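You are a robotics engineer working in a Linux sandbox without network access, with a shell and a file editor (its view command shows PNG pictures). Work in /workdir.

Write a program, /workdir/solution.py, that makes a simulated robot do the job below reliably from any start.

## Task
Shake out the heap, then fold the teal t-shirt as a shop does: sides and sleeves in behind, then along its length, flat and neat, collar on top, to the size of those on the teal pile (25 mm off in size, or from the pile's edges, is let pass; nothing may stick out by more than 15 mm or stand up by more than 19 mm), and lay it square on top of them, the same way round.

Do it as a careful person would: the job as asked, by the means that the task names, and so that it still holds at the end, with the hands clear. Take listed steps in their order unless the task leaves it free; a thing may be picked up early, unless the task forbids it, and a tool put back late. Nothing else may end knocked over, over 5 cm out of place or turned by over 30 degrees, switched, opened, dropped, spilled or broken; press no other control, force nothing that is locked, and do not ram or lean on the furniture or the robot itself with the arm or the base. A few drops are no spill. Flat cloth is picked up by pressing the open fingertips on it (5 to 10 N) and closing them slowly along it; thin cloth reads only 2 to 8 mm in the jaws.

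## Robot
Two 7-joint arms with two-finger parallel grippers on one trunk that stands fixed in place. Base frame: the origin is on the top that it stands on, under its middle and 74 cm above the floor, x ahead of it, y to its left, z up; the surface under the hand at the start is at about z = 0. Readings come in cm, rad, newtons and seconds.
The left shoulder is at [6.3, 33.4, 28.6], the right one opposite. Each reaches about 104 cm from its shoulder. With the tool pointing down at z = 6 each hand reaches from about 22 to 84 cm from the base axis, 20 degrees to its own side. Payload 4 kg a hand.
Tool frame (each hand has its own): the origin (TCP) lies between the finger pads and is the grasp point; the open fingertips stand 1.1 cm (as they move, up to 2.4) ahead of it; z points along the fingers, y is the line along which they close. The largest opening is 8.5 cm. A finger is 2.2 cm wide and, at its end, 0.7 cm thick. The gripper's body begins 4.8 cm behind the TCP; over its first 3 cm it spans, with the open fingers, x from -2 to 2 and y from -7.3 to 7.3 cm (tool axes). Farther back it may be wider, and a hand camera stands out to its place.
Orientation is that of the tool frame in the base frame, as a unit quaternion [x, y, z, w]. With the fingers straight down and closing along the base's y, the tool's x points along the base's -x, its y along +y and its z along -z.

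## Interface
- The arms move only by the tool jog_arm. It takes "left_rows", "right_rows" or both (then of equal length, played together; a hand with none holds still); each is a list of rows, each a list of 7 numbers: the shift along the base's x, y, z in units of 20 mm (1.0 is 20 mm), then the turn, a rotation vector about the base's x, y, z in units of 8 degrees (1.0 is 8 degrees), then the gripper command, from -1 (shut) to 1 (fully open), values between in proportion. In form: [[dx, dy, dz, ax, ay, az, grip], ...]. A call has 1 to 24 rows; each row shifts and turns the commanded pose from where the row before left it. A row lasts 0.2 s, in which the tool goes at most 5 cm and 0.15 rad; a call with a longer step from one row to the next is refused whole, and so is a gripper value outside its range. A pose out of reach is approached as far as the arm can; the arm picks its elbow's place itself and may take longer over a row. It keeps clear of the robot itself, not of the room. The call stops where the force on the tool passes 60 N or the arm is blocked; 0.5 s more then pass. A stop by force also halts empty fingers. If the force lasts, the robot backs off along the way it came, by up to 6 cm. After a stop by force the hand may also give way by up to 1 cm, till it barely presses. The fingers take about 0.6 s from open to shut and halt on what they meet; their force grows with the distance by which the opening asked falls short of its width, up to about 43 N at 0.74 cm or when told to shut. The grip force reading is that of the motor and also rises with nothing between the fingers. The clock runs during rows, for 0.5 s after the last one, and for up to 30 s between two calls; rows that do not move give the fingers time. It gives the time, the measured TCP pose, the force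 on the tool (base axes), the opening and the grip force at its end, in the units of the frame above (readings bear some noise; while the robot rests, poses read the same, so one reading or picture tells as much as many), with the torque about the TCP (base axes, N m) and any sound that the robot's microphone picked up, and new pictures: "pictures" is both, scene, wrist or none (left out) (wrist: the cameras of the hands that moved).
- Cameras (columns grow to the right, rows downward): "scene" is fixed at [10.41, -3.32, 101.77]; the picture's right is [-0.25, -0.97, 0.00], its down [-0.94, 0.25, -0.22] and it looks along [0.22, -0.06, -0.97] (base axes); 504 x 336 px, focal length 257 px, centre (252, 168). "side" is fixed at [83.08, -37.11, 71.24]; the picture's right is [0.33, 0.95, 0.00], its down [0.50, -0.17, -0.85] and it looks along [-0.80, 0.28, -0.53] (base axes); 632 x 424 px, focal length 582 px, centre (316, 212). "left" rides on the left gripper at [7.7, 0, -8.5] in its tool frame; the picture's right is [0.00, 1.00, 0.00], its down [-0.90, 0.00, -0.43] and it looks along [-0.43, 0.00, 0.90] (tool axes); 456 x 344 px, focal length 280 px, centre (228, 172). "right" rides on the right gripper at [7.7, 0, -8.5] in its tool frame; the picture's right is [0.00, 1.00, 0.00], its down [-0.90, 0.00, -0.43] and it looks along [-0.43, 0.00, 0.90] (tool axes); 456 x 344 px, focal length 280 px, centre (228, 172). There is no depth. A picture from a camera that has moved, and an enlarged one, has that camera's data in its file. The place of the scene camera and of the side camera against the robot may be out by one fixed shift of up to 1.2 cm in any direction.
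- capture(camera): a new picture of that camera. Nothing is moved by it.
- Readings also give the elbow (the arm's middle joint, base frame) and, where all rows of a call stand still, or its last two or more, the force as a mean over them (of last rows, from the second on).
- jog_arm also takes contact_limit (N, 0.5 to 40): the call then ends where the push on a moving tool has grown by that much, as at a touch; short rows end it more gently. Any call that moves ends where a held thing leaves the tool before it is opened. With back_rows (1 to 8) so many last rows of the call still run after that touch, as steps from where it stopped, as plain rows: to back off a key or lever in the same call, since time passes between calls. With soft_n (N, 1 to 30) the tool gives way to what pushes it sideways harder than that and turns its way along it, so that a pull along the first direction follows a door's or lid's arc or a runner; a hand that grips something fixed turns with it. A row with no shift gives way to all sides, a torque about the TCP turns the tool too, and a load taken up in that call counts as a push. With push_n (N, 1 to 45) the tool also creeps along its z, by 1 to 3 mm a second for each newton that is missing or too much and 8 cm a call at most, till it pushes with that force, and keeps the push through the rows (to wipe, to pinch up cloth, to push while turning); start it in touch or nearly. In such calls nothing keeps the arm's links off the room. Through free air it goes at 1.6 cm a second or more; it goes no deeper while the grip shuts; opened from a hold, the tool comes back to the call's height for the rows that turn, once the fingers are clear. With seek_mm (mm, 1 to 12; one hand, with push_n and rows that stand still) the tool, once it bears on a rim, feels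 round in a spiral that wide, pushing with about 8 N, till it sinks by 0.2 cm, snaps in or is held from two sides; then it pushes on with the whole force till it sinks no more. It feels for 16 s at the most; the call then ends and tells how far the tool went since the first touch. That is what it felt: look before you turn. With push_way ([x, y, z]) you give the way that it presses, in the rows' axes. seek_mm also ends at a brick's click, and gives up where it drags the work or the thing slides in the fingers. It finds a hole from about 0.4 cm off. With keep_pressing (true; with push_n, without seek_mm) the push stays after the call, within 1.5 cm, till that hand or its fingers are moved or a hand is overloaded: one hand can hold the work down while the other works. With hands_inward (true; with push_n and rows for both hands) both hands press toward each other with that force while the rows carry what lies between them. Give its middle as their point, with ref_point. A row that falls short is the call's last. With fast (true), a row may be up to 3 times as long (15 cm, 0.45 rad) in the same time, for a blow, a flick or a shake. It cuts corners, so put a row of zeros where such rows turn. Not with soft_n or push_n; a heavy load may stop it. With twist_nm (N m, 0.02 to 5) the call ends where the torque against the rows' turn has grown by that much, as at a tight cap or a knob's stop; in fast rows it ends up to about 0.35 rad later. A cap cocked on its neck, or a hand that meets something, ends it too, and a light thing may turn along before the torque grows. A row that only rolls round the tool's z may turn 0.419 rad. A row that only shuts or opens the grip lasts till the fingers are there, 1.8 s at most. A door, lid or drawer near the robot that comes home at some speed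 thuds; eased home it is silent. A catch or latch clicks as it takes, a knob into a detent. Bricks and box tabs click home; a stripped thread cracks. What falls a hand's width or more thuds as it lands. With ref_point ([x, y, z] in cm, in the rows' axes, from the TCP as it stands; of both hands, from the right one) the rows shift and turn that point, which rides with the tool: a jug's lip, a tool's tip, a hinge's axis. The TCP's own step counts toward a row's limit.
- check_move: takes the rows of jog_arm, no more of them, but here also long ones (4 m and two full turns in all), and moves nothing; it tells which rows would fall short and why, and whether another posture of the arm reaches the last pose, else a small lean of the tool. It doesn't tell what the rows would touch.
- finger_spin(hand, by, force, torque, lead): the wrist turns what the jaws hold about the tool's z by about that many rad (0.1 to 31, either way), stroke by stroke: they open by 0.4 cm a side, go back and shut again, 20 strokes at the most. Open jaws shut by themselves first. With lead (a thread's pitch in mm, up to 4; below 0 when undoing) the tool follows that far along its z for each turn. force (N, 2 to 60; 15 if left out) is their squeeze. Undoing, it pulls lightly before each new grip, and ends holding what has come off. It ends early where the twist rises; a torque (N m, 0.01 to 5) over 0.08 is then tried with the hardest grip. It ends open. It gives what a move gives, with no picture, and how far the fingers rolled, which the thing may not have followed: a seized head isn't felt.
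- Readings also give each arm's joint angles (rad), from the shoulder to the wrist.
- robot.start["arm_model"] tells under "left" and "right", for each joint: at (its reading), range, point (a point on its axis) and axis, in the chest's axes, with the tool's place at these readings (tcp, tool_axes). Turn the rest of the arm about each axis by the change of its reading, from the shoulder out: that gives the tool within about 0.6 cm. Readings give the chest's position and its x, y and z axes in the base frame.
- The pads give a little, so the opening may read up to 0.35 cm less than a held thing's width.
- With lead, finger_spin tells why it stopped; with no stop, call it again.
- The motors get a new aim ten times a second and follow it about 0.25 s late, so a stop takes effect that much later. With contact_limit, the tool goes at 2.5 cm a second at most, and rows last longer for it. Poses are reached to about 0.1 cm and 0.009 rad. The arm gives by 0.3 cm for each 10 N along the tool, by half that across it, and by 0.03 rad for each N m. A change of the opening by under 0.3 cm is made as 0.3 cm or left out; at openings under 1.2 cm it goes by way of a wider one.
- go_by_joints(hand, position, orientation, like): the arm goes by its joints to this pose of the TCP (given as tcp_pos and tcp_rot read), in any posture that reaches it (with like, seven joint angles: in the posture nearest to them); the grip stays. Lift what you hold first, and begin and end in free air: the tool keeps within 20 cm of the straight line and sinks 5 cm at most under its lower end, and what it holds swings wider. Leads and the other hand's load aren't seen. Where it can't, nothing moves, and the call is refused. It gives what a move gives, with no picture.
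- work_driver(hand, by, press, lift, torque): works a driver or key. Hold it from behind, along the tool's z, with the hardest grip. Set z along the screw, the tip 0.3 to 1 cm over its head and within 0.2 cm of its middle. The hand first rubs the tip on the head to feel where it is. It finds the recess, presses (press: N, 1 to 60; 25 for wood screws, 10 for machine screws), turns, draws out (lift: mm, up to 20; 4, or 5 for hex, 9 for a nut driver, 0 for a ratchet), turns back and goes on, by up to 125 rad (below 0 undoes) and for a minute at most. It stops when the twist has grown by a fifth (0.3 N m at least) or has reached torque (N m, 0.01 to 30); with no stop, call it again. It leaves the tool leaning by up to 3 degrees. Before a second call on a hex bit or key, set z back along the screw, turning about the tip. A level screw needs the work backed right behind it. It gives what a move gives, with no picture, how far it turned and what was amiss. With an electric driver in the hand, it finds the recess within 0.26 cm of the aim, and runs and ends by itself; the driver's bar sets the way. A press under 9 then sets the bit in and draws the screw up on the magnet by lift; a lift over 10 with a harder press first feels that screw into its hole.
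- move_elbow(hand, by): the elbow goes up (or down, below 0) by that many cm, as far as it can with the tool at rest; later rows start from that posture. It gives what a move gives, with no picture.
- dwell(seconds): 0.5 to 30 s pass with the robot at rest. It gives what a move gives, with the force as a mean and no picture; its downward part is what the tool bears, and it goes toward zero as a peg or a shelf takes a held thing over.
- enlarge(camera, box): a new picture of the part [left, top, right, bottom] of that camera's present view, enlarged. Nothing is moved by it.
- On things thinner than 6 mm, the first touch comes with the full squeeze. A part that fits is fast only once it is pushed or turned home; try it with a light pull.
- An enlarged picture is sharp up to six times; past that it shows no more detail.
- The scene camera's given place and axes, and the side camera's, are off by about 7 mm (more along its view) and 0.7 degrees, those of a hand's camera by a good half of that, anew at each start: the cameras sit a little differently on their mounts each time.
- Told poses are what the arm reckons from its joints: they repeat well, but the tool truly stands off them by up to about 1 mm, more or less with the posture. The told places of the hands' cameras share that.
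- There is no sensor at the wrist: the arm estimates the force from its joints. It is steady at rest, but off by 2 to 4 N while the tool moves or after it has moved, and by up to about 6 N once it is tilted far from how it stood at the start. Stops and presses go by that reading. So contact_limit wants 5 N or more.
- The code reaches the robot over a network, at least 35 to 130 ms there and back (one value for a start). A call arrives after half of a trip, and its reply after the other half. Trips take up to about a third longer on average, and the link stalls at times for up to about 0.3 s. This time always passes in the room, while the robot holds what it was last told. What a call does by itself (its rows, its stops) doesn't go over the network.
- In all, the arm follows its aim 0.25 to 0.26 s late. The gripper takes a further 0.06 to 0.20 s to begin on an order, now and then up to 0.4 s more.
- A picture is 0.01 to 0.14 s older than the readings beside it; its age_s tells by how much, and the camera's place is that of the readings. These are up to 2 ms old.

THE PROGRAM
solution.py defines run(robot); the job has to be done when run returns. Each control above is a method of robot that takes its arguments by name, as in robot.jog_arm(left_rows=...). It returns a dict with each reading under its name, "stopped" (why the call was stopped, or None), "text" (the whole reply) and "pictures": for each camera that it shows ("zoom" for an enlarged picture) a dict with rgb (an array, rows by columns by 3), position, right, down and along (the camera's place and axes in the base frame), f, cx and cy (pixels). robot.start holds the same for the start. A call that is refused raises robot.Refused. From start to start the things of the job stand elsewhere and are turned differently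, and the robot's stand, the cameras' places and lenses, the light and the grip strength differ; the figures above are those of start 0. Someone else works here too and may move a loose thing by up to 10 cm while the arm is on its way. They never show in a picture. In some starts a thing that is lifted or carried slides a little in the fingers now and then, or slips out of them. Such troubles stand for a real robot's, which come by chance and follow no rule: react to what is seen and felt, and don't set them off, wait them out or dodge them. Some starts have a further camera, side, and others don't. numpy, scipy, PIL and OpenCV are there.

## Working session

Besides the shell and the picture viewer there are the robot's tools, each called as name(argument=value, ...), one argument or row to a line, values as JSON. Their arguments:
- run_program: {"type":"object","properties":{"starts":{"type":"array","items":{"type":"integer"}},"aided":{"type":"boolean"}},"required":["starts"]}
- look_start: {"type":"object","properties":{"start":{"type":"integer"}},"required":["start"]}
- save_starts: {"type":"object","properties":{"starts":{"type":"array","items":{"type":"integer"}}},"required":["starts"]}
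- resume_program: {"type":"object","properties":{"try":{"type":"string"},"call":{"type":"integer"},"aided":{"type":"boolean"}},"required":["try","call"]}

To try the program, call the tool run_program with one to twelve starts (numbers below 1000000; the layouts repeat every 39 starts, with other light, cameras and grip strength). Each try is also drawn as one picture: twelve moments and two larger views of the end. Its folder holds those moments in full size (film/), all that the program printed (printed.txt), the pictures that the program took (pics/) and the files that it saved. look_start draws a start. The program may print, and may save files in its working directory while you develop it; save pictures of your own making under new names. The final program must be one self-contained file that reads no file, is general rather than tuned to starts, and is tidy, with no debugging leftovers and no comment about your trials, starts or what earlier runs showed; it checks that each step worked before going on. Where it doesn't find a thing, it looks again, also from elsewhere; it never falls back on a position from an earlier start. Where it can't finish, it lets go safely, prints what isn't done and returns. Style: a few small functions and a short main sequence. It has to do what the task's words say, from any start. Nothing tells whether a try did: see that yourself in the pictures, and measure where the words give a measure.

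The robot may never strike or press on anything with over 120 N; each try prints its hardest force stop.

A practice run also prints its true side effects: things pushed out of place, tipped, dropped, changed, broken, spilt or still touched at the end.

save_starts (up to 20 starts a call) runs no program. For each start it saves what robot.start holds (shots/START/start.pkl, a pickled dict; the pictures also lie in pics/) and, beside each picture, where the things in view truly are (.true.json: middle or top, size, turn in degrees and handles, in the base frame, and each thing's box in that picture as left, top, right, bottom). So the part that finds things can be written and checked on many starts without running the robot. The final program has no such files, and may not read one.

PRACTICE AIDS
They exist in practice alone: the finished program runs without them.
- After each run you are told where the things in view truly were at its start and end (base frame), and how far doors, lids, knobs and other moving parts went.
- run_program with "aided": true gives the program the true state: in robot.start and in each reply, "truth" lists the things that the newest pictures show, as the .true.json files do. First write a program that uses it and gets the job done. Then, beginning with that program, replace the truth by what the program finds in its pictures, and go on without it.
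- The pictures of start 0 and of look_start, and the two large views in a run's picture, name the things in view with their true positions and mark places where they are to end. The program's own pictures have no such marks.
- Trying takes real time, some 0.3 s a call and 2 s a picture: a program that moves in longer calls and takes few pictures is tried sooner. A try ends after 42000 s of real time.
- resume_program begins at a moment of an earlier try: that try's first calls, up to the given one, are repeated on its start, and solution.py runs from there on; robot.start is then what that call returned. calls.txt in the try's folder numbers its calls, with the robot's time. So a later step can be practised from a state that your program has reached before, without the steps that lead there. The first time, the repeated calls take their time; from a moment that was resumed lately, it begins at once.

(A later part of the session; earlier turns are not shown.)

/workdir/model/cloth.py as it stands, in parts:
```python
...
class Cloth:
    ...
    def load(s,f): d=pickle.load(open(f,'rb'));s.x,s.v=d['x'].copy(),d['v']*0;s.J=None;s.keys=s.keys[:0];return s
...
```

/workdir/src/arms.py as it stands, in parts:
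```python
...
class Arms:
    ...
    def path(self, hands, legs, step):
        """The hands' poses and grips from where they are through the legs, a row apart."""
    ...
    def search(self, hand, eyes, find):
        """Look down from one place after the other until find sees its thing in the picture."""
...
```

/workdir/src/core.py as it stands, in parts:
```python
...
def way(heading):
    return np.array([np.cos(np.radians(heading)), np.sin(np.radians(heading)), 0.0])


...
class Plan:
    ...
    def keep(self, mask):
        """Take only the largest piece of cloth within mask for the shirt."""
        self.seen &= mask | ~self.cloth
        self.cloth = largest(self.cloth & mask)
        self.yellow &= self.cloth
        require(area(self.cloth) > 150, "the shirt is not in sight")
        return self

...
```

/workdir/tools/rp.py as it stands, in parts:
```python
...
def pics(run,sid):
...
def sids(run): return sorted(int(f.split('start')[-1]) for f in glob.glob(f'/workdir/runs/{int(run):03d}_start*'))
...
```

View /workdir/view/b.png

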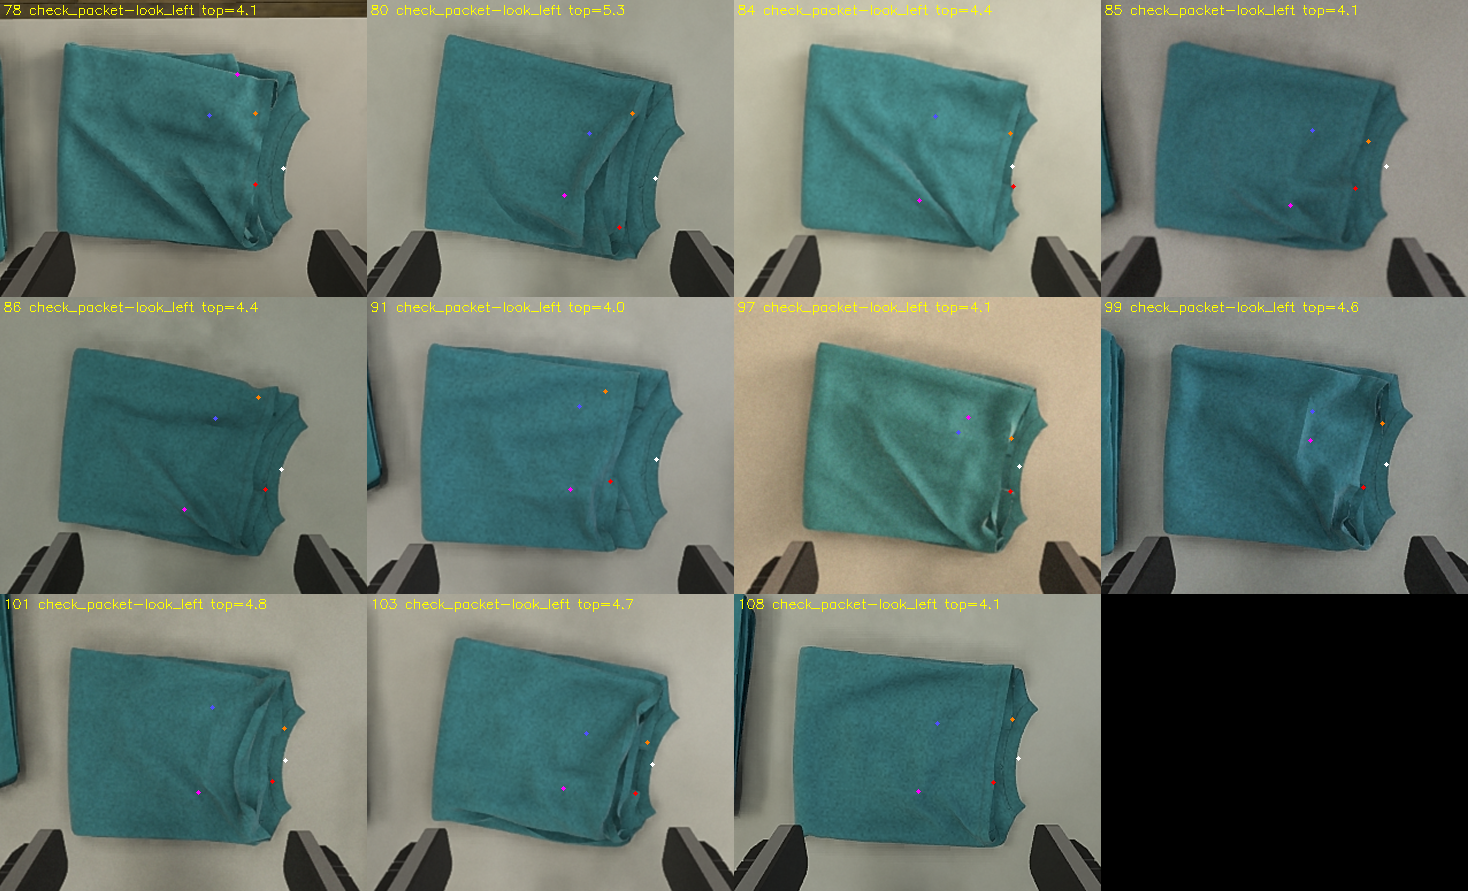

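View /workdir/view/a.png

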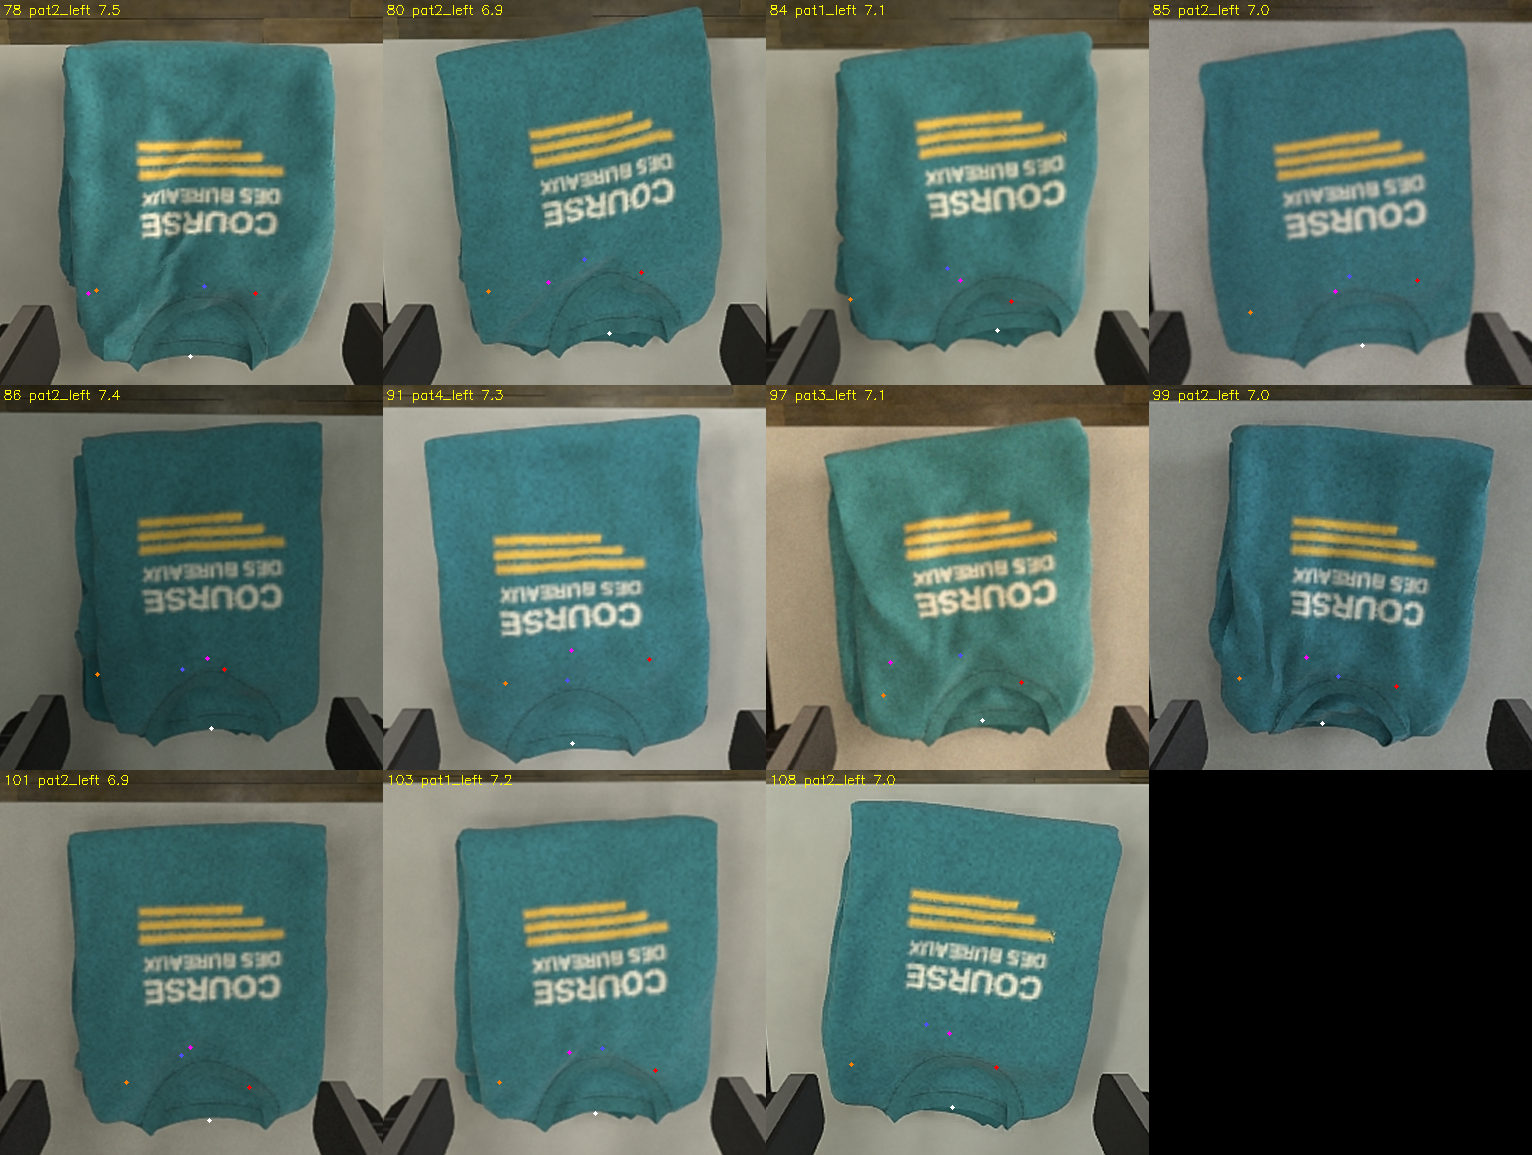

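```bash
cd /workdir; cat > tools/endbox.py <<'E'
"""truth after the last pat in the pile's frame"""
import sys,re,numpy as np; sys.path.insert(0,'/workdir/tools')
from rp import pics,sids
for run in sys.argv[1:]:
  for sid in sids(run):
    log=open(f'/workdir/runs/{int(run):03d}_start{sid}/log.txt').read()
    P=eval(re.search(r'## true (.*)',log).group(1))
    L=[p for p in pics(run,sid) if re.search('^(end|pat)',p[0]) and p[2]]
    if not L or not P: continue
    c,yaw=max(P,key=lambda p:p[0][2]); a=np.radians((yaw+180)%180-90)
    f=lambda p:np.r_[(np.array(p[:2])-c[:2])@np.array([[np.cos(a),-np.sin(a)],[np.sin(a),np.cos(a)]])].round(1)
    t=L[-1][2]; B=np.array([f(p) for p in t['box']]); s=B[np.argsort(B[:,0])]; near,far=s[:2][np.argsort(s[:2,1])],s[2:][np.argsort(s[2:,1])]
    m=re.findall(r'## measures (.*)',log)[-1]; m=dict(x.split('=') for x in m.split())
    pm=re.findall(r'## pile pile=\{middle=(\[.*?\]) heading=(\S+)',log)[-1]
    print(run,sid,f"near={near.tolist()} far={far.tolist()} top={t['top']} neck={f(t['neck']).tolist()} | L{m['left_side']} R{m['right_side']} W{m['width']} T{m['turn']} pileerr={f(eval(pm[0])).tolist()} {float(pm[1])-np.degrees(a):.1f}")
E
python tools/endbox.py 19 20; awk '/## diagonal/{c++} c==1' runs/020_start90/log.txt | cut -c1-230 | head -32
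```

```text
19 50 near=[[-15.4, -11.5], [-14.5, 13.5]] far=[[18.7, -13.3], [18.6, 13.5]] top=7.4 neck=[-16.9, 1.9] | L0.15 R-0.05 W-0.2 T-0.07 pileerr=[0.4, -0.1] -0.4
19 53 near=[[-14.7, -14.0], [-15.0, 15.1]] far=[[19.6, -13.3], [18.4, 13.9]] top=6.8 neck=[-15.9, 0.5] | L1.15 R0.95 W1.8 T-0.92 pileerr=[0.6, 0.1] -1.0
19 57 near=[[-14.3, -12.6], [-14.5, 16.9]] far=[[19.9, -12.9], [19.0, 13.6]] top=7.1 neck=[-16.5, 1.6] | L2.2 R2.0 W3.6 T-1.48 pileerr=[0.7, 0.7] -0.0
19 61 near=[[-16.3, -11.7], [-16.8, 15.4]] far=[[17.3, -12.3], [16.0, 15.2]] top=6.9 neck=[-17.8, 0.3] | L2.48 R-0.42 W1.45 T0.62 pileerr=[0.1, 0.7] 1.3
19 65 near=[[-12.7, -13.5], [-16.3, 16.1]] far=[[19.9, -10.9], [17.8, 15.2]] top=7.0 neck=[-16.3, 1.7] | L2.5 R-0.4 W1.5 T1.12 pileerr=[0.1, 1.1] 1.0
19 74 near=[[-14.3, -12.7], [-16.2, 13.6]] far=[[19.5, -12.2], [17.6, 13.9]] top=7.2 neck=[-16.4, -0.6] | L-0.08 R-0.28 W-0.66 T4.34 pileerr=[0.4, 0.2] 0.4
20 78 near=[[-15.9, -14.2], [-15.9, 12.6]] far=[[18.5, -14.3], [18.5, 12.6]] top=7.5 neck=[-17.1, -0.1] | L1.75 R2.45 W3.9 T1.09 pileerr=[0.6, 0.1] -0.0
20 80 near=[[-13.0, -15.4], [-14.0, 12.9]] far=[[21.6, -14.4], [19.0, 13.6]] top=6.9 neck=[-14.5, -3.2] | L-0.01 R2.19 W1.57 T7.54 pileerr=[0.5, -0.0] 0.1
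20 84 near=[[-15.3, -12.7], [-13.8, 11.5]] far=[[20.2, -14.6], [17.9, 12.4]] top=7.1 neck=[-14.0, -4.9] | L1.3 R1.7 W1.8 T3.57 pileerr=[0.3, -0.2] -1.0
20 85 near=[[-14.8, -14.3], [-14.4, 16.2]] far=[[19.5, -13.4], [18.2, 13.7]] top=7.0 neck=[-15.9, -0.1] | L1.63 R0.83 W2.16 T1.76 pileerr=[0.7, 0.9] -0.6
20 86 near=[[-14.4, -15.0], [-15.6, 9.9]] far=[[20.1, -13.8], [18.8, 11.7]] top=7.4 neck=[-15.8, -2.1] | L-0.2 R1.7 W0.6 T2.3 pileerr=[0.0, 0.0] -1.0
20 91 near=[[-17.2, -12.1], [-15.5, 15.7]] far=[[18.6, -14.7], [19.5, 13.3]] top=7.3 neck=[-17.8, 2.6] | L1.43 R0.33 W1.47 T-4.41 pileerr=[0.0, 0.0] -1.4
20 97 near=[[-14.0, -14.7], [-14.8, 11.2]] far=[[19.5, -13.7], [17.3, 13.3]] top=7.1 neck=[-15.2, -2.8] | L0.22 R1.52 W1.45 T4.07 pileerr=[-0.3, -0.4] -0.2
20 99 near=[[-14.9, -13.1], [-13.4, 13.6]] far=[[18.1, -14.7], [18.6, 12.0]] top=7.0 neck=[-14.9, 1.2] | L0.91 R1.31 W1.62 T-1.52 pileerr=[0.7, -0.1] -0.1
20 101 near=[[-15.0, -14.6], [-15.6, 12.7]] far=[[17.8, -14.9], [17.7, 12.4]] top=6.9 neck=[-16.5, -1.3] | L0.25 R2.45 W1.5 T-0.64 pileerr=[0.4, -0.0] -2.0
20 103 near=[[-13.5, -15.6], [-14.9, 12.0]] far=[[18.4, -14.7], [18.0, 12.1]] top=7.2 neck=[-15.5, -2.7] | L0.7 R2.6 W2.7 T5.2 pileerr=[0.3, -0.1] 0.0
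20 108 near=[[-12.4, -14.9], [-14.7, 13.8]] far=[[20.5, -14.0], [18.2, 14.3]] top=7.0 neck=[-14.6, -1.0] | L0.95 R1.65 W2.31 T2.82 pileerr=[0.2, 0.5] 0.7
## diagonal neck=[37.5, -48.6, 0.0] heading=136.12 score=0.83 yellow=7.11 off=[-16.5, 6.2, 0.0]
47 take_shoulder/take/move t=113.3 real=1191 | [22.67, 6.78, 13.06] F[3.4, 0.1, 0.2] w0.27/26.9 q[0.8, 0.3, -0.2] | [47.34, -28.93, 15.16] F[-0.1, -1.2, 0.8] w8.49/0.0 q[0.1, 0.4, -0.0] 
48 take_shoulder/take/pinch/move t=114.3 real=1206 | [22.66, 6.78, 13.06] F[3.4, 0.3, 0.2] w0.27/26.5 q[0.8, 0.3, -0.2] | [47.33, -28.91, 8.89] F[-0.8, -1.4, 0.0] w5.01/0.1 q[0.1, 0.6, -0.0] 
49 take_shoulder/take/pinch/move t=115.6 real=1225 | [22.66, 6.78, 13.06] F[3.6, 0.1, 0.1] w0.27/26.7 q[0.8, 0.3, -0.2] | [47.3, -28.95, 2.89] F[-1.0, -1.2, 1.3] w5.01/0.1 q[0.1, 0.7, -0.0] 
50 take_shoulder/take/pinch t=123.2 real=1356 | [22.66, 6.78, 13.06] F[3.4, 0.1, 0.1] w0.27/27.4 q[0.8, 0.3, -0.2] | [47.33, -28.92, 2.65] F[-0.1, -2.1, 6.2] w0.57/2.8 q[0.1, 0.7, -0.0] 
51 take_shoulder/take/pinch/squeeze t=125.3 real=1391 | [22.66, 6.78, 13.05] F[3.4, 0.2, 0.2] w0.27/27.2 q[0.8, 0.3, -0.2] | [47.31, -28.96, 2.7] F[1.4, -0.7, 0.0] w0.27/26.8 q[0.1, 0.7, -0.0] 
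## took widths=[27.0, 27.0] forces=[27.2, 26.8]
52 take_shoulder/move t=128.9 real=1447 | [44.01, 6.67, 60.48] F[1.4, -1.6, -0.6] w0.24/26.7 q[0.5, 0.3, -0.1] | [44.01, -47.29, 58.56] F[-1.7, -1.0, -0.3] w0.27/26.7 q[-0.2, 0.1, 0.2] 
53 take_shoulder/stretch t=131.6 real=1479 | [44.07, 6.49, 60.35] F[1.3, -3.6, -1.9] w0.24/27.0 q[0.6, 0.3, -0.1] | [44.02, -51.64, 58.57] F[-1.0, 1.8, 0.6] w0.27/27.5 q[-0.3, 0.2, 0.3] STOP stopped in row 6 (right hand): the forc
54 draw_over_edge/move t=132.5 real=1489 | [45.97, 6.79, 59.59] F[-1.6, -2.7, 0.3] w0.24/26.5 q[0.5, 0.3, -0.1] | [46.07, -50.61, 58.04] F[-1.7, 1.8, 1.8] w0.27/26.5 q[-0.2, 0.2, 0.3] 
55 draw_over_edge/shake t=134.4 real=1514 | [45.97, 6.77, 59.57] F[0.6, -3.7, -0.4] w0.24/27.4 q[0.5, 0.3, -0.1] | [46.05, -50.69, 57.94] F[-3.4, 2.3, 0.0] w0.27/26.9 q[-0.2, 0.2, 0.3] 
56 draw_over_edge/move t=140.7 real=1608 | [29.24, 6.82, 12.77] F[-1.6, -1.5, 0.3] w0.24/26.5 q[0.8, 0.4, -0.1] | [29.24, -50.61, 11.36] F[0.3, 0.2, -0.1] w0.27/27.1 q[-0.5, 0.4, 0.3] 
57 draw_over_edge/move t=143.3 real=1655 | [15.04, 6.79, 4.99] F[1.2, -1.1, 0.6] w0.24/26.9 q[1.2, 0.5, -0.0] | [14.97, -50.61, 3.51] F[2.0, 2.0, 0.8] w0.27/27.0 q[-1.0, 0.6, 0.2] 
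58 draw_over_edge/release/set_grip t=144.5 real=1677 | [15.04, 6.8, 4.98] F[1.1, -0.7, 0.8] w3.57/0.1 q[1.2, 0.5, -0.0] | [15.01, -50.68, 3.51] F[0.4, -2.3, -0.3] w3.48/0.0 q[-1.0, 0.6, 0.2] 
59 draw_over_edge/release/move t=146.8 real=1723 | [21.44, 6.79, 21.04] F[3.4, -1.3, -0.7] w3.57/0.0 q[1.0, 0.1, -0.0] | [21.41, -50.71, 19.53] F[0.0, -1.0, -0.9] w3.48/0.1 q[-0.7, -0.0, 0.2] 
60 draw_over_edge/overview/move t=150.8 real=1799 | [42.02, 36.7, 37.91] F[1.0, 0.8, 0.4] w8.52/0.1 q[0.1, 0.1, 0.2] | [43.95, -25.19, 37.91] F[-1.4, -2.5, -1.7] w0.0/21.5 q[-0.1, 0.2, -0.3] 
61 draw_over_edge/overview/look/move t=153.4 real=1839 | [42.02, 36.7, 37.91] F[0.6, 0.9, 0.5] w8.52/0.1 q[0.1, 0.1, 0.2] | [35.44, -25.32, 62.11] F[-0.9, -2.5, -0.5] w0.0/21.3 q[-0.1, -0.1, -0.3] 
62 PIC draw_over_edge-overview_right [[42.0, 34.4, 39.7], [43.2, 16.3, 3.1], [52.4, -14.7, 0.3], [28.2, 16.0, 4.6]] neck [20.5, 2.3, 0.2] open 0.41 top 43.3 box [[22.8, -5.4, 0.2], [54.7, -13.8, 0.2], [44.2, 37.6, 31.8], [13.5, 20
63 draw_over_edge/overview/go t=156.2 real=1881 | [42.02, 36.7, 37.9] F[0.6, 0.8, 0.5] w8.52/0.1 q[0.1, 0.1, 0.2] | [46.04, -39.96, 36.04] F[0.8, 0.1, -0.4] w0.0/21.8 q[-0.2, 0.2, -0.0] 
## flat area=974.16 yellow=0.0
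## collar neck=[32.0, -9.7, 0.0] heading=60.14 score=0.6 yellow=0.0
## line side=[48.8, 3.5, 0.0] shoulder=[52.6, -14.3, 0.0] hem=[43.3, 14.3, 0.0] length=30.09 area=974.16
TROUBLE the shirt does not lie flat
64 PIC trouble_scene [[42.0, 34.4, 39.7], [43.2, 16.3, 3.1], [52.4, -14.7, 0.3], [28.2, 16.0, 4.6]] neck [20.5, 2.3, 0.2] open 0.41 top 43.2 box [[22.8, -5.4, 0.2], [54.7, -13.8, 0.2], [44.2, 37.6, 31.8], [13.5, 20.9, 1.3]]
65 PIC trouble_side [[42.0, 34.4, 39.7], [43.2, 16.3, 3.1], [52.4, -14.7, 0.3], [28.2, 16.0, 4.6]] neck [20.5, 2.3, 0.2] open 0.41 top 43.2 box [[22.8, -5.4, 0.2], [54.7, -13.8, 0.2], [44.2, 37.6, 31.8], [13.5, 20.9, 1.3]]
66 take_again/put_down/set_grip t=157.3 real=1898 | [42.02, 36.7, 37.91] F[0.6, 0.9, 0.7] w8.52/0.0 q[0.1, 0.1, 0.2] | [46.04, -39.96, 36.03] F[0.8, 0.2, -0.4] w0.0/22.1 q[-0.2, 0.2, -0.0] 
67 take_again/put_down/move t=158.2 real=1911 | [42.03, 36.7, 37.87] F[0.8, 0.7, 1.0] w8.52/0.0 q[0.1, 0.1, 0.2] | [46.05, -39.96, 36.03] F[0.8, 0.2, -0.4] w0.0/21.3 q[-0.2, 0.2, -0.0] 
68 take_again/put_down/park/go t=161.6 real=1980 | [32.09, 72.04, 33.94] F[1.8, -1.2, 0.4] w8.52/0.0 q[-1.0, 0.4, 0.0] | [46.05, -39.96, 36.03] F[0.8, 0.2, -0.4] w0.0/21.4 q[-0.2, 0.2, -0.0] 
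69 take_again/put_down/set_grip t=163.2 real=2017 | [32.11, 71.99, 33.95] F[1.8, -1.1, 0.3] w8.52/0.0 q[-1.0, 0.4, 0.0] | [46.04, -39.96, 36.02] F[0.7, 0.1, -0.4] w8.49/0.0 q[-0.2, 0.2, -0.0] 
70 take_again/put_down/move t=164.1 real=2031 | [32.11, 71.99, 33.95] F[1.9, -1.0, 0.4] w8.52/0.1 q[-1.0, 0.4, 0.0] | [46.04, -39.96, 36.02] F[-0.4, -0.6, -1.0] w8.49/0.0 q[-0.2, 0.2, -0.0] 
71 take_again/put_down/park/go t=168.2 real=2120 | [32.12, 71.99, 33.95] F[1.8, -1.2, 0.4] w8.52/0.1 q[-1.0, 0.4, 0.0] | [32.0, -72.0, 34.1] F[-0.5, -0.3, -0.5] w8.49/0.1 q[-1.0, 0.4, 0.0] 
72 take_again/survey/look/move t=171.0 real=2176 | [32.31, 30.64, 39.26] F[0.1, -1.5, -0.5] w8.52/0.1 q[-0.8, -0.5, -0.4] | [31.97, -72.0, 34.11] F[-0.5, -0.3, -0.5] w8.49/0.1 q[-1.0, 0.4, 0.0] 
```

View /workdir/runs/020_start90/film.png

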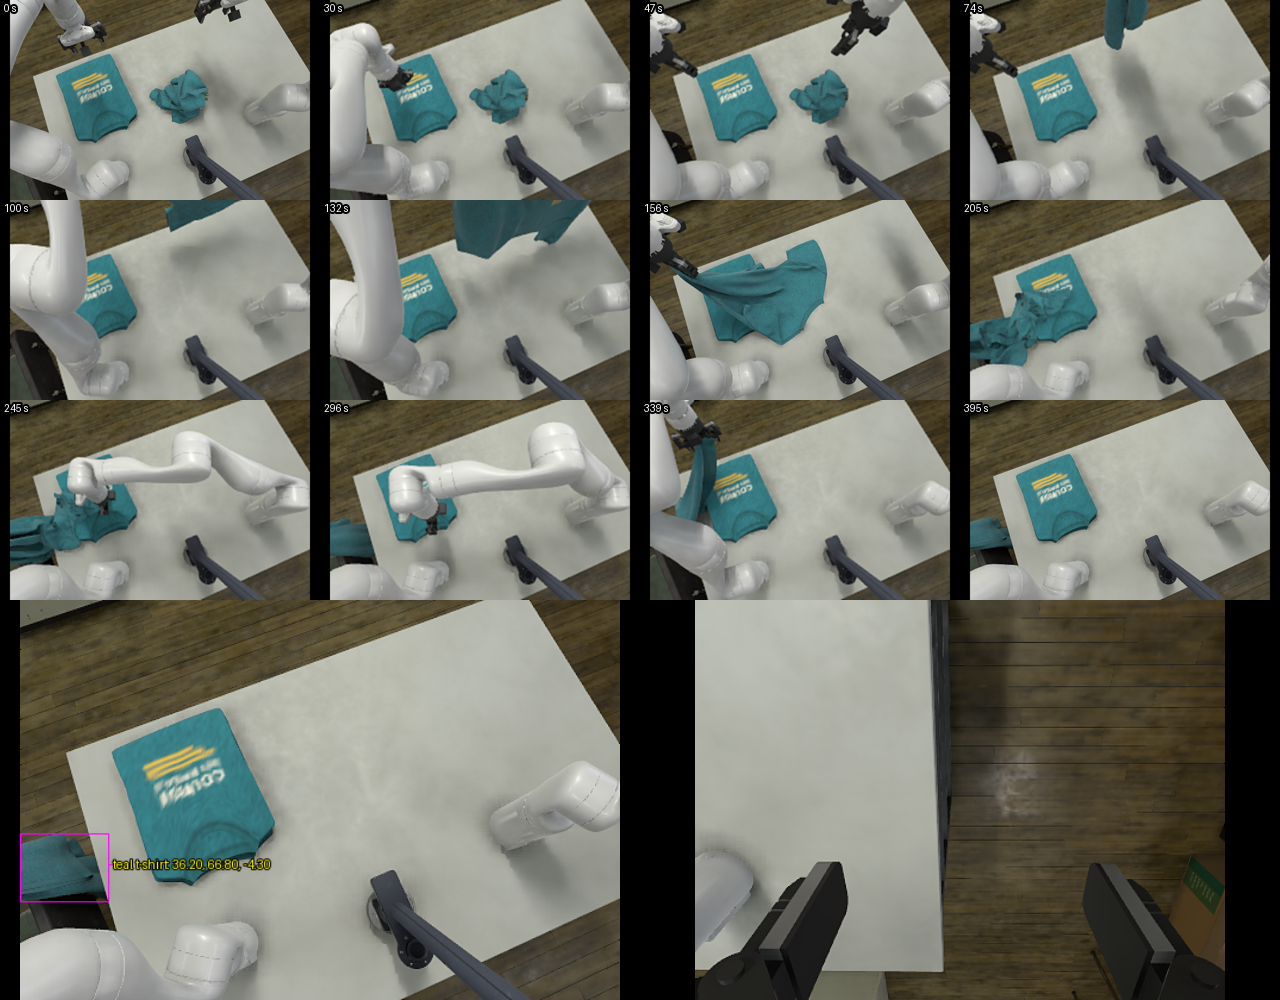

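```bash
cd /workdir; python tools/rp.py view/a.png 4 0.85 raw 20 80,84,91,99,97,103 '^(put|over_scene)'; for s in 80 91; do awk '/## corners/{c++} c==2' runs/020_start$s/log.txt | sed -E 's/real=[0-9]+ //; s/q\[[^]]*\]//g' | cut -c1-240 | head -16; done
```

```text
## corners edges=[[51.0, 7.2, 0.0], [29.3, 10.6, 0.0]]
130 lay_on_pile/take_corners/scoop/take/move t=308.4 | [50.35, 6.83, 16.04] F[0.2, 1.0, 1.1] w8.51/0.0  | [28.72, 9.94, 15.88] F[1.6, 0.5, -2.0] w8.51/0.0  
131 lay_on_pile/take_corners/scoop/take/pinch/move t=309.4 | [50.9, 6.47, 9.51] F[-0.7, 0.4, 0.1] w6.05/0.1  | [29.17, 9.99, 9.51] F[0.3, 0.0, 0.7] w6.05/0.0  
132 lay_on_pile/take_corners/scoop/take/pinch/move t=311.3 | [50.74, 6.66, 3.44] F[-0.7, -0.6, 0.7] w6.05/0.3  | [29.11, 9.94, 3.49] F[1.2, -0.2, 0.5] w6.05/0.5  
133 lay_on_pile/take_corners/scoop/take/pinch t=313.8 | [50.3, 3.71, 3.45] F[0.1, 2.7, 8.2] w0.85/35.9  | [28.7, 7.14, 3.16] F[3.1, 1.1, 5.3] w0.69/37.3  
## took widths=[85.0, 69.0] forces=[35.9, 37.3]
134 lay_on_pile/move t=316.4 | [48.93, -3.9, 28.01] F[-0.9, 0.4, -0.7] w0.81/34.6  | [26.53, 0.37, 28.05] F[0.3, -0.3, -0.5] w0.64/35.9  
135 lay_on_pile/move t=321.8 | [30.28, 47.7, 45.73] F[-1.1, -3.0, 1.4] w0.76/32.0  | [31.83, 24.6, 45.41] F[-0.6, 1.0, -1.9] w0.64/34.1  
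136 lay_on_pile/move t=322.6 | [29.64, 49.85, 45.69] F[0.6, -2.9, 0.8] w0.76/32.0  | [31.24, 26.73, 45.37] F[-0.4, 0.7, -2.4] w0.64/34.5  
137 PIC over_scene [[33.1, 32.9, 15.7], [28.9, 52.3, 15.1], [27.7, 43.7, 17.2], [30.3, 38.3, 18.7]] neck [29.6, 38.2, 9.4] open 0.08 top 46.2 box [[28.1, 26.3, 17.5], [33.5, 26.2, 38.5], [32.4, 53.8, 18.4], [25.3, 53.3, 11.4]]
138 lay_on_pile/move t=327.6 | [62.86, 51.6, 8.27] F[-1.0, 0.0, 4.0] w0.76/32.4  | [61.73, 29.26, 7.85] F[-2.8, 0.7, 3.2] w0.64/35.3  
139 PIC put_left [[40.4, 32.2, 4.1], [38.1, 51.3, 4.4], [39.0, 43.3, 4.9], [41.6, 39.2, 4.5]] neck [30.8, 36.5, 4.1] open 0.3 top 8.5 box [[33.3, 24.0, 3.6], [65.1, 26.3, 5.2], [62.3, 54.7, 6.8], [31.3, 53.4, 4.4]]
140 lay_on_pile/lay_edge/set_grip t=328.8 | [62.83, 51.64, 8.21] F[0.2, 0.4, 0.4] w4.55/0.1  | [61.97, 29.18, 7.78] F[1.1, -0.2, 2.0] w4.55/0.0  
141 lay_on_pile/lay_edge/move t=330.4 | [67.36, 51.88, 14.2] F[-1.4, -1.4, 2.0] w4.55/0.1  | [66.31, 29.62, 12.97] F[1.3, 0.8, -0.1] w4.53/0.0  
142 lay_on_pile/move t=332.7 | [58.62, 51.27, 26.32] F[-0.6, 0.4, 1.0] w4.55/0.1  | [59.24, 27.73, 25.99] F[0.0, 0.5, -0.1] w4.53/0.1  
143 lay_on_pile/move t=336.0 | [42.01, 43.97, 35.03] F[0.0, 0.9, 0.7] w8.51/0.1  | [41.92, -25.08, 34.96] F[1.4, 2.1, -0.9] w8.51/0.1  
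## corners edges=[[52.7, 0.5, 0.0], [30.4, 2.3, 0.0]]
122 lay_on_pile/take_corners/scoop/take/move t=296.0 | [52.68, -0.26, 15.87] F[-1.3, -0.1, 2.3] w8.51/0.1  | [30.15, 1.66, 15.98] F[0.2, -0.5, 1.0] w8.51/0.1  
123 lay_on_pile/take_corners/scoop/take/pinch/move t=297.0 | [52.64, -0.26, 9.58] F[-1.9, -0.2, 0.7] w6.04/0.1  | [30.31, 1.62, 9.45] F[-1.8, -0.2, 1.4] w6.04/0.1  
124 lay_on_pile/take_corners/scoop/take/pinch/move t=298.2 | [52.64, -0.18, 3.47] F[-0.6, -0.3, 1.7] w6.04/0.1  | [30.36, 1.6, 3.56] F[-1.0, -1.3, 1.5] w6.04/0.2  
125 lay_on_pile/take_corners/scoop/take/pinch t=300.6 | [52.54, -3.16, 3.36] F[-2.0, 2.6, 5.7] w0.76/36.4  | [30.24, -1.21, 3.29] F[-0.2, 3.5, 6.0] w0.72/21.9  
## took widths=[76.0, 72.0] forces=[36.4, 21.9]
126 lay_on_pile/move t=304.0 | [52.1, -10.2, 28.05] F[-1.9, 0.2, -1.0] w0.76/35.9  | [29.26, -8.75, 28.08] F[-1.1, -0.5, 1.6] w0.72/21.4  
127 lay_on_pile/move t=309.9 | [31.89, 32.4, 47.18] F[-0.6, -2.5, 0.4] w0.72/33.7  | [34.6, 8.98, 47.08] F[-1.4, 2.5, 1.3] w0.68/19.7  
128 PIC over_scene [[35.4, 13.2, 18.0], [31.8, 29.3, 17.2], [34.4, 21.2, 19.6], [33.3, 22.5, 17.3]] neck [31.3, 22.8, 9.1] open 0.07 top 47.4 box [[29.3, 8.5, 15.7], [37.9, 6.7, 18.9], [36.8, 33.5, 19.9], [29.4, 35.0, 12.0]]
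129 lay_on_pile/move t=315.0 | [66.05, 34.89, 8.11] F[-3.3, -0.8, 1.4] w0.72/33.7  | [66.92, 11.97, 8.29] F[-1.3, -0.3, 3.1] w0.68/19.9  
130 PIC put_left [[43.7, 13.4, 4.3], [40.6, 30.7, 4.9], [44.5, 23.0, 4.3], [40.2, 23.4, 4.0]] neck [31.3, 23.0, 4.1] open 0.31 top 8.5 box [[33.8, 8.7, 4.2], [68.0, 9.7, 6.4], [65.7, 37.9, 6.8], [32.5, 36.2, 2.4]]
131 lay_on_pile/lay_edge/set_grip t=317.0 | [66.05, 34.84, 8.21] F[-2.2, -1.1, 1.2] w4.52/0.0  | [66.89, 12.03, 8.21] F[-1.1, -0.1, 3.0] w4.48/0.0  
132 lay_on_pile/lay_edge/move t=318.7 | [70.55, 35.27, 14.27] F[-1.2, 1.2, 0.7] w4.48/0.0  | [71.38, 12.35, 13.95] F[0.0, 0.1, 0.7] w4.48/0.0  
133 lay_on_pile/move t=320.1 | [61.8, 34.36, 26.35] F[-0.3, -0.4, 0.6] w4.48/0.1  | [63.39, 10.81, 26.31] F[0.0, 1.7, 0.4] w4.48/0.2  
134 lay_on_pile/move t=323.4 | [42.1, 26.34, 35.01] F[0.4, 0.0, -0.7] w8.51/0.1  | [41.83, -24.87, 35.08] F[1.8, 1.1, 2.3] w8.47/0.0  
135 pat_flat/survey/look/move t=324.6 | [41.75, 22.3, 39.32] F[-0.4, 1.1, 0.2] w8.51/0.0  | [41.88, -24.85, 35.07] F[1.8, 0.8, 1.6] w8.47/0.1  
```

View /workdir/view/a.png

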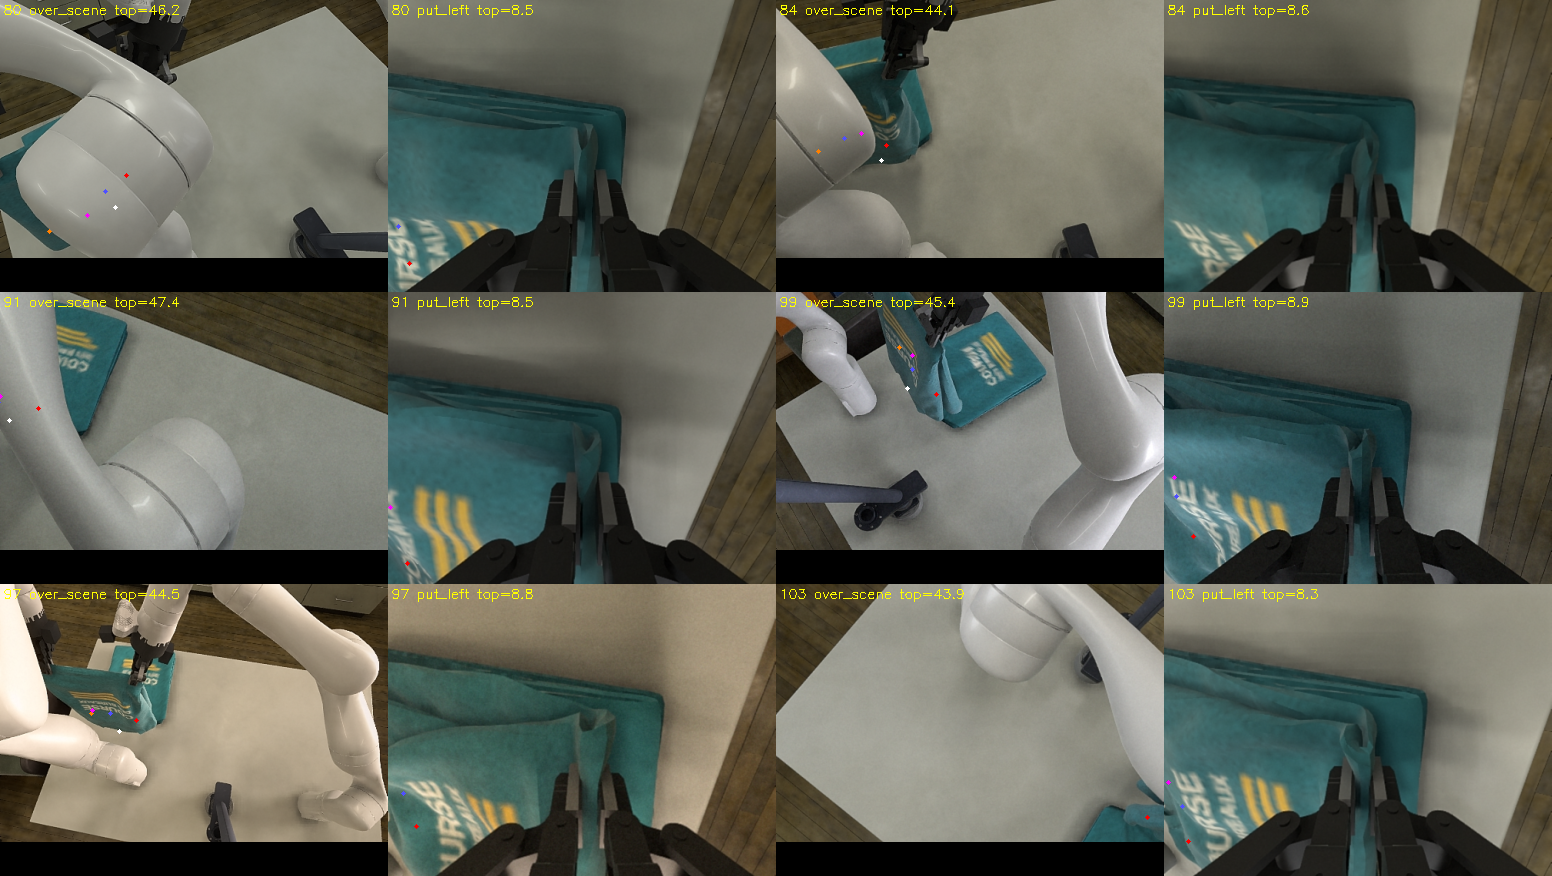

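```bash
cd /workdir; cat > /tmp/k.py <<'E'
import sys,re,numpy as np; sys.path.insert(0,'/workdir/tools')
from rp import *
from types import SimpleNamespace as NS
G={}; exec(open('/workdir/src/core.py').read(),G); way=G['way']; bearing=G['bearing']
rows=[]
for run in (19,20):
  for sid in sids(run):
    log=open(f'/workdir/runs/{int(run):03d}_start{sid}/log.txt').read()
    P=pics(run,sid); g=lambda pat:[p for p in P if re.search(pat,p[0])]
    if not g('^end'): continue
    c,yaw=max(eval(re.search(r'## true (.*)',log).group(1)),key=lambda p:p[0][2]); a=(yaw+180)%180-90
    f=lambda p:np.r_[(np.array(p[:2])-c[:2])@np.array([way(a)[:2],way(a+90)[:2]]).T]
    ln=[l for l in log.splitlines() if 'lay_on_pile/take_corners/scoop/take/pinch' in l][-1]
    Lp,Rp=[np.array(eval(x))[:2] for x in re.findall(r'\| (\[.*?\])',ln)]; w=re.findall(r'w([\d.]+)/',ln)
    d=(Lp-Rp)/np.linalg.norm(Lp-Rp); mid=(Lp+Rp)/2
    pk=g('check_packet')[0]; t=pk[2]
    pl=G['Plan'](load(pk[1]),1.3); pl.keep(np.linalg.norm(pl.xyz[...,:2]-(mid+np.array(t['neck'][:2]))/2,axis=-1)<23)
    cl=pl.xyz[pl.cloth][:,:2]-mid; n=np.array([d[1],-d[0]]); al,la=cl@n,cl@d
    sides=lambda lo,hi:(la[(al>lo)&(al<hi)].max(),la[(al>lo)&(al<hi)].min())
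    s0,s1=sides(0,3),sides(al.max()-9,al.max()-6)
    tn=(np.array(t['neck'][:2])-mid)@d
    pm=re.findall(r'## pile pile=\{middle=(\[.*?\]) heading=(\S+)',log)[-1]; pe=f(eval(pm[0]))[1]; he=float(pm[1])-a
    V=eval(re.search(r'start \d+ (.*)',log).group(1))
    aim=pe-17*np.radians(he)+V['left']
    ov,put,end,fin=g('^over')[0][2],g('^put')[0][2],g('^end')[0][2],g('^(end|pat)')[-1][2]
    m=dict(x.split('=') for x in re.findall(r'## measures (.*)',log)[-1].split())
    B=np.array([f(p) for p in fin['box']]); s=B[np.argsort(B[:,0])]; far=s[2:][np.argsort(s[2:,1])]
    rot=np.degrees(np.arctan2(far[0,0]-far[1,0],far[1,1]-far[0,1]))-he
    rows.append([tn,np.mean(s1),f(ov['neck'])[1]-aim,f(put['neck'])[1]-aim,f(fin['neck'])[1]-aim,rot,float(m['turn']),float(w[0])-float(w[1])])
    print(run,sid,'neck_tab %.1f fold %.1f/%.1f shoulders %.1f/%.1f | hang %.1f put %.1f end %.1f fin %.1f | rot %.1f turn %s  w %s farc %.1f'%(tn,*s0,*s1,f(ov['neck'])[1]-aim,f(put['neck'])[1]-aim,f(end['neck'])[1]-aim,f(fin['neck'])[1]-aim,rot,m['turn'],w,far[:,1].mean()-pe-V.get('last_left',0)-17*np.radians(he)))
R=np.array(rows); print(np.corrcoef(R.T).round(2)); print(R.mean(0).round(2),R.std(0).round(2))
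E
python /tmp/k.py
```

```text
19 50 neck_tab 1.5 fold 13.6/-13.6 shoulders 13.9/-12.5 | hang 1.5 put 1.2 end 0.9 fin 0.9 | rot 0.6 turn -0.07  w ['0.75', '0.85'] farc 0.4
19 53 neck_tab 0.8 fold 14.0/-14.3 shoulders 13.7/-13.2 | hang 1.2 put 0.6 end -0.7 fin -0.9 | rot 3.4 turn -0.92  w ['0.85', '0.85'] farc 0.5
19 57 neck_tab 0.6 fold 13.7/-13.8 shoulders 13.4/-13.2 | hang 0.6 put -0.7 end -0.1 fin -0.1 | rot 1.9 turn -1.48  w ['0.71', '0.64'] farc -0.3
19 61 neck_tab 0.2 fold 13.6/-13.9 shoulders 13.4/-14.6 | hang -0.8 put -1.1 end -1.1 fin -1.0 | rot 1.4 turn 0.62  w ['0.81', '0.83'] farc 0.4
19 65 neck_tab 1.8 fold 13.6/-13.9 shoulders 13.5/-14.6 | hang 1.1 put 0.5 end 0.0 fin -0.1 | rot 3.5 turn 1.12  w ['0.79', '0.68'] farc 0.8
19 74 neck_tab -0.3 fold 13.1/-13.3 shoulders 12.9/-13.5 | hang -1.0 put -1.4 end -1.5 fin -1.7 | rot 3.7 turn 4.34  w ['0.73', '0.77'] farc 0.5
20 78 neck_tab -0.5 fold 14.0/-14.0 shoulders 13.7/-13.6 | hang 0.3 put -0.1 end -0.4 fin -0.5 | rot 0.0 turn 1.09  w ['0.68', '0.76'] farc -0.3
20 80 neck_tab -1.4 fold 14.2/-14.3 shoulders 12.9/-14.8 | hang -0.8 put -2.5 end -3.4 fin -3.4 | rot 5.3 turn 7.54  w ['0.85', '0.69'] farc 0.2
20 84 neck_tab -2.0 fold 13.2/-13.7 shoulders 11.3/-14.7 | hang -1.7 put -4.3 end -5.2 fin -5.2 | rot 5.9 turn 3.57  w ['0.8', '0.8'] farc 0.0
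20 85 neck_tab -0.2 fold 13.6/-13.9 shoulders 12.2/-14.0 | hang 0.5 put -0.1 end -1.4 fin -1.5 | rot 3.3 turn 1.76  w ['0.73', '0.63'] farc -0.0
20 86 neck_tab -0.0 fold 12.8/-13.0 shoulders 11.3/-14.1 | hang -0.3 put -2.0 end -2.7 fin -2.7 | rot 3.8 turn 2.3  w ['0.81', '0.73'] farc -0.1
20 91 neck_tab 0.9 fold 14.4/-14.4 shoulders 14.1/-13.8 | hang 1.9 put 2.1 end 1.8 fin 1.9 | rot -0.4 turn -4.41  w ['0.76', '0.72'] farc 0.4
20 97 neck_tab -0.3 fold 13.5/-13.7 shoulders 12.1/-14.0 | hang 0.4 put -0.9 end -2.6 fin -2.8 | rot 4.8 turn 4.07  w ['0.88', '0.8'] farc 0.8
20 99 neck_tab -0.2 fold 13.7/-14.2 shoulders 13.3/-14.2 | hang 1.6 put 1.2 end 1.2 fin 0.9 | rot -1.1 turn -1.52  w ['0.72', '0.89'] farc -0.6
20 101 neck_tab -1.0 fold 13.6/-13.8 shoulders 12.6/-14.1 | hang -0.6 put -1.3 end -1.9 fin -2.2 | rot 2.1 turn -0.64  w ['0.8', '0.84'] farc -0.1
20 103 neck_tab 0.2 fold 13.4/-13.6 shoulders 13.4/-13.6 | hang 0.0 put -1.1 end -2.8 fin -2.9 | rot 0.9 turn 5.2  w ['0.84', '0.84'] farc -0.6
20 108 neck_tab 0.1 fold 13.9/-14.3 shoulders 13.4/-14.0 | hang -0.3 put -0.6 end -1.4 fin -1.6 | rot 4.1 turn 2.82  w ['0.71', '0.84'] farc 0.0
[[ 1.    0.68  0.73  0.76  0.74 -0.41 -0.49 -0.02]
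 [ 0.68  1.    0.65  0.75  0.75 -0.64 -0.47 -0.38]
 [ 0.73  0.65  1.    0.93  0.84 -0.61 -0.66 -0.11]
 [ 0.76  0.75  0.93  1.    0.93 -0.71 -0.7  -0.28]
 [ 0.74  0.75  0.84  0.93  1.   -0.77 -0.78 -0.31]
 [-0.41 -0.64 -0.61 -0.71 -0.77  1.    0.65  0.51]
 [-0.49 -0.47 -0.66 -0.7  -0.78  0.65  1.    0.3 ]
 [-0.02 -0.38 -0.11 -0.28 -0.31  0.51  0.3   1.  ]]
[ 0.01 -0.44  0.22 -0.62 -1.36  2.54  1.49  0.  ] [0.92 0.61 1.02 1.51 1.74 2.01 2.85 0.09]
```

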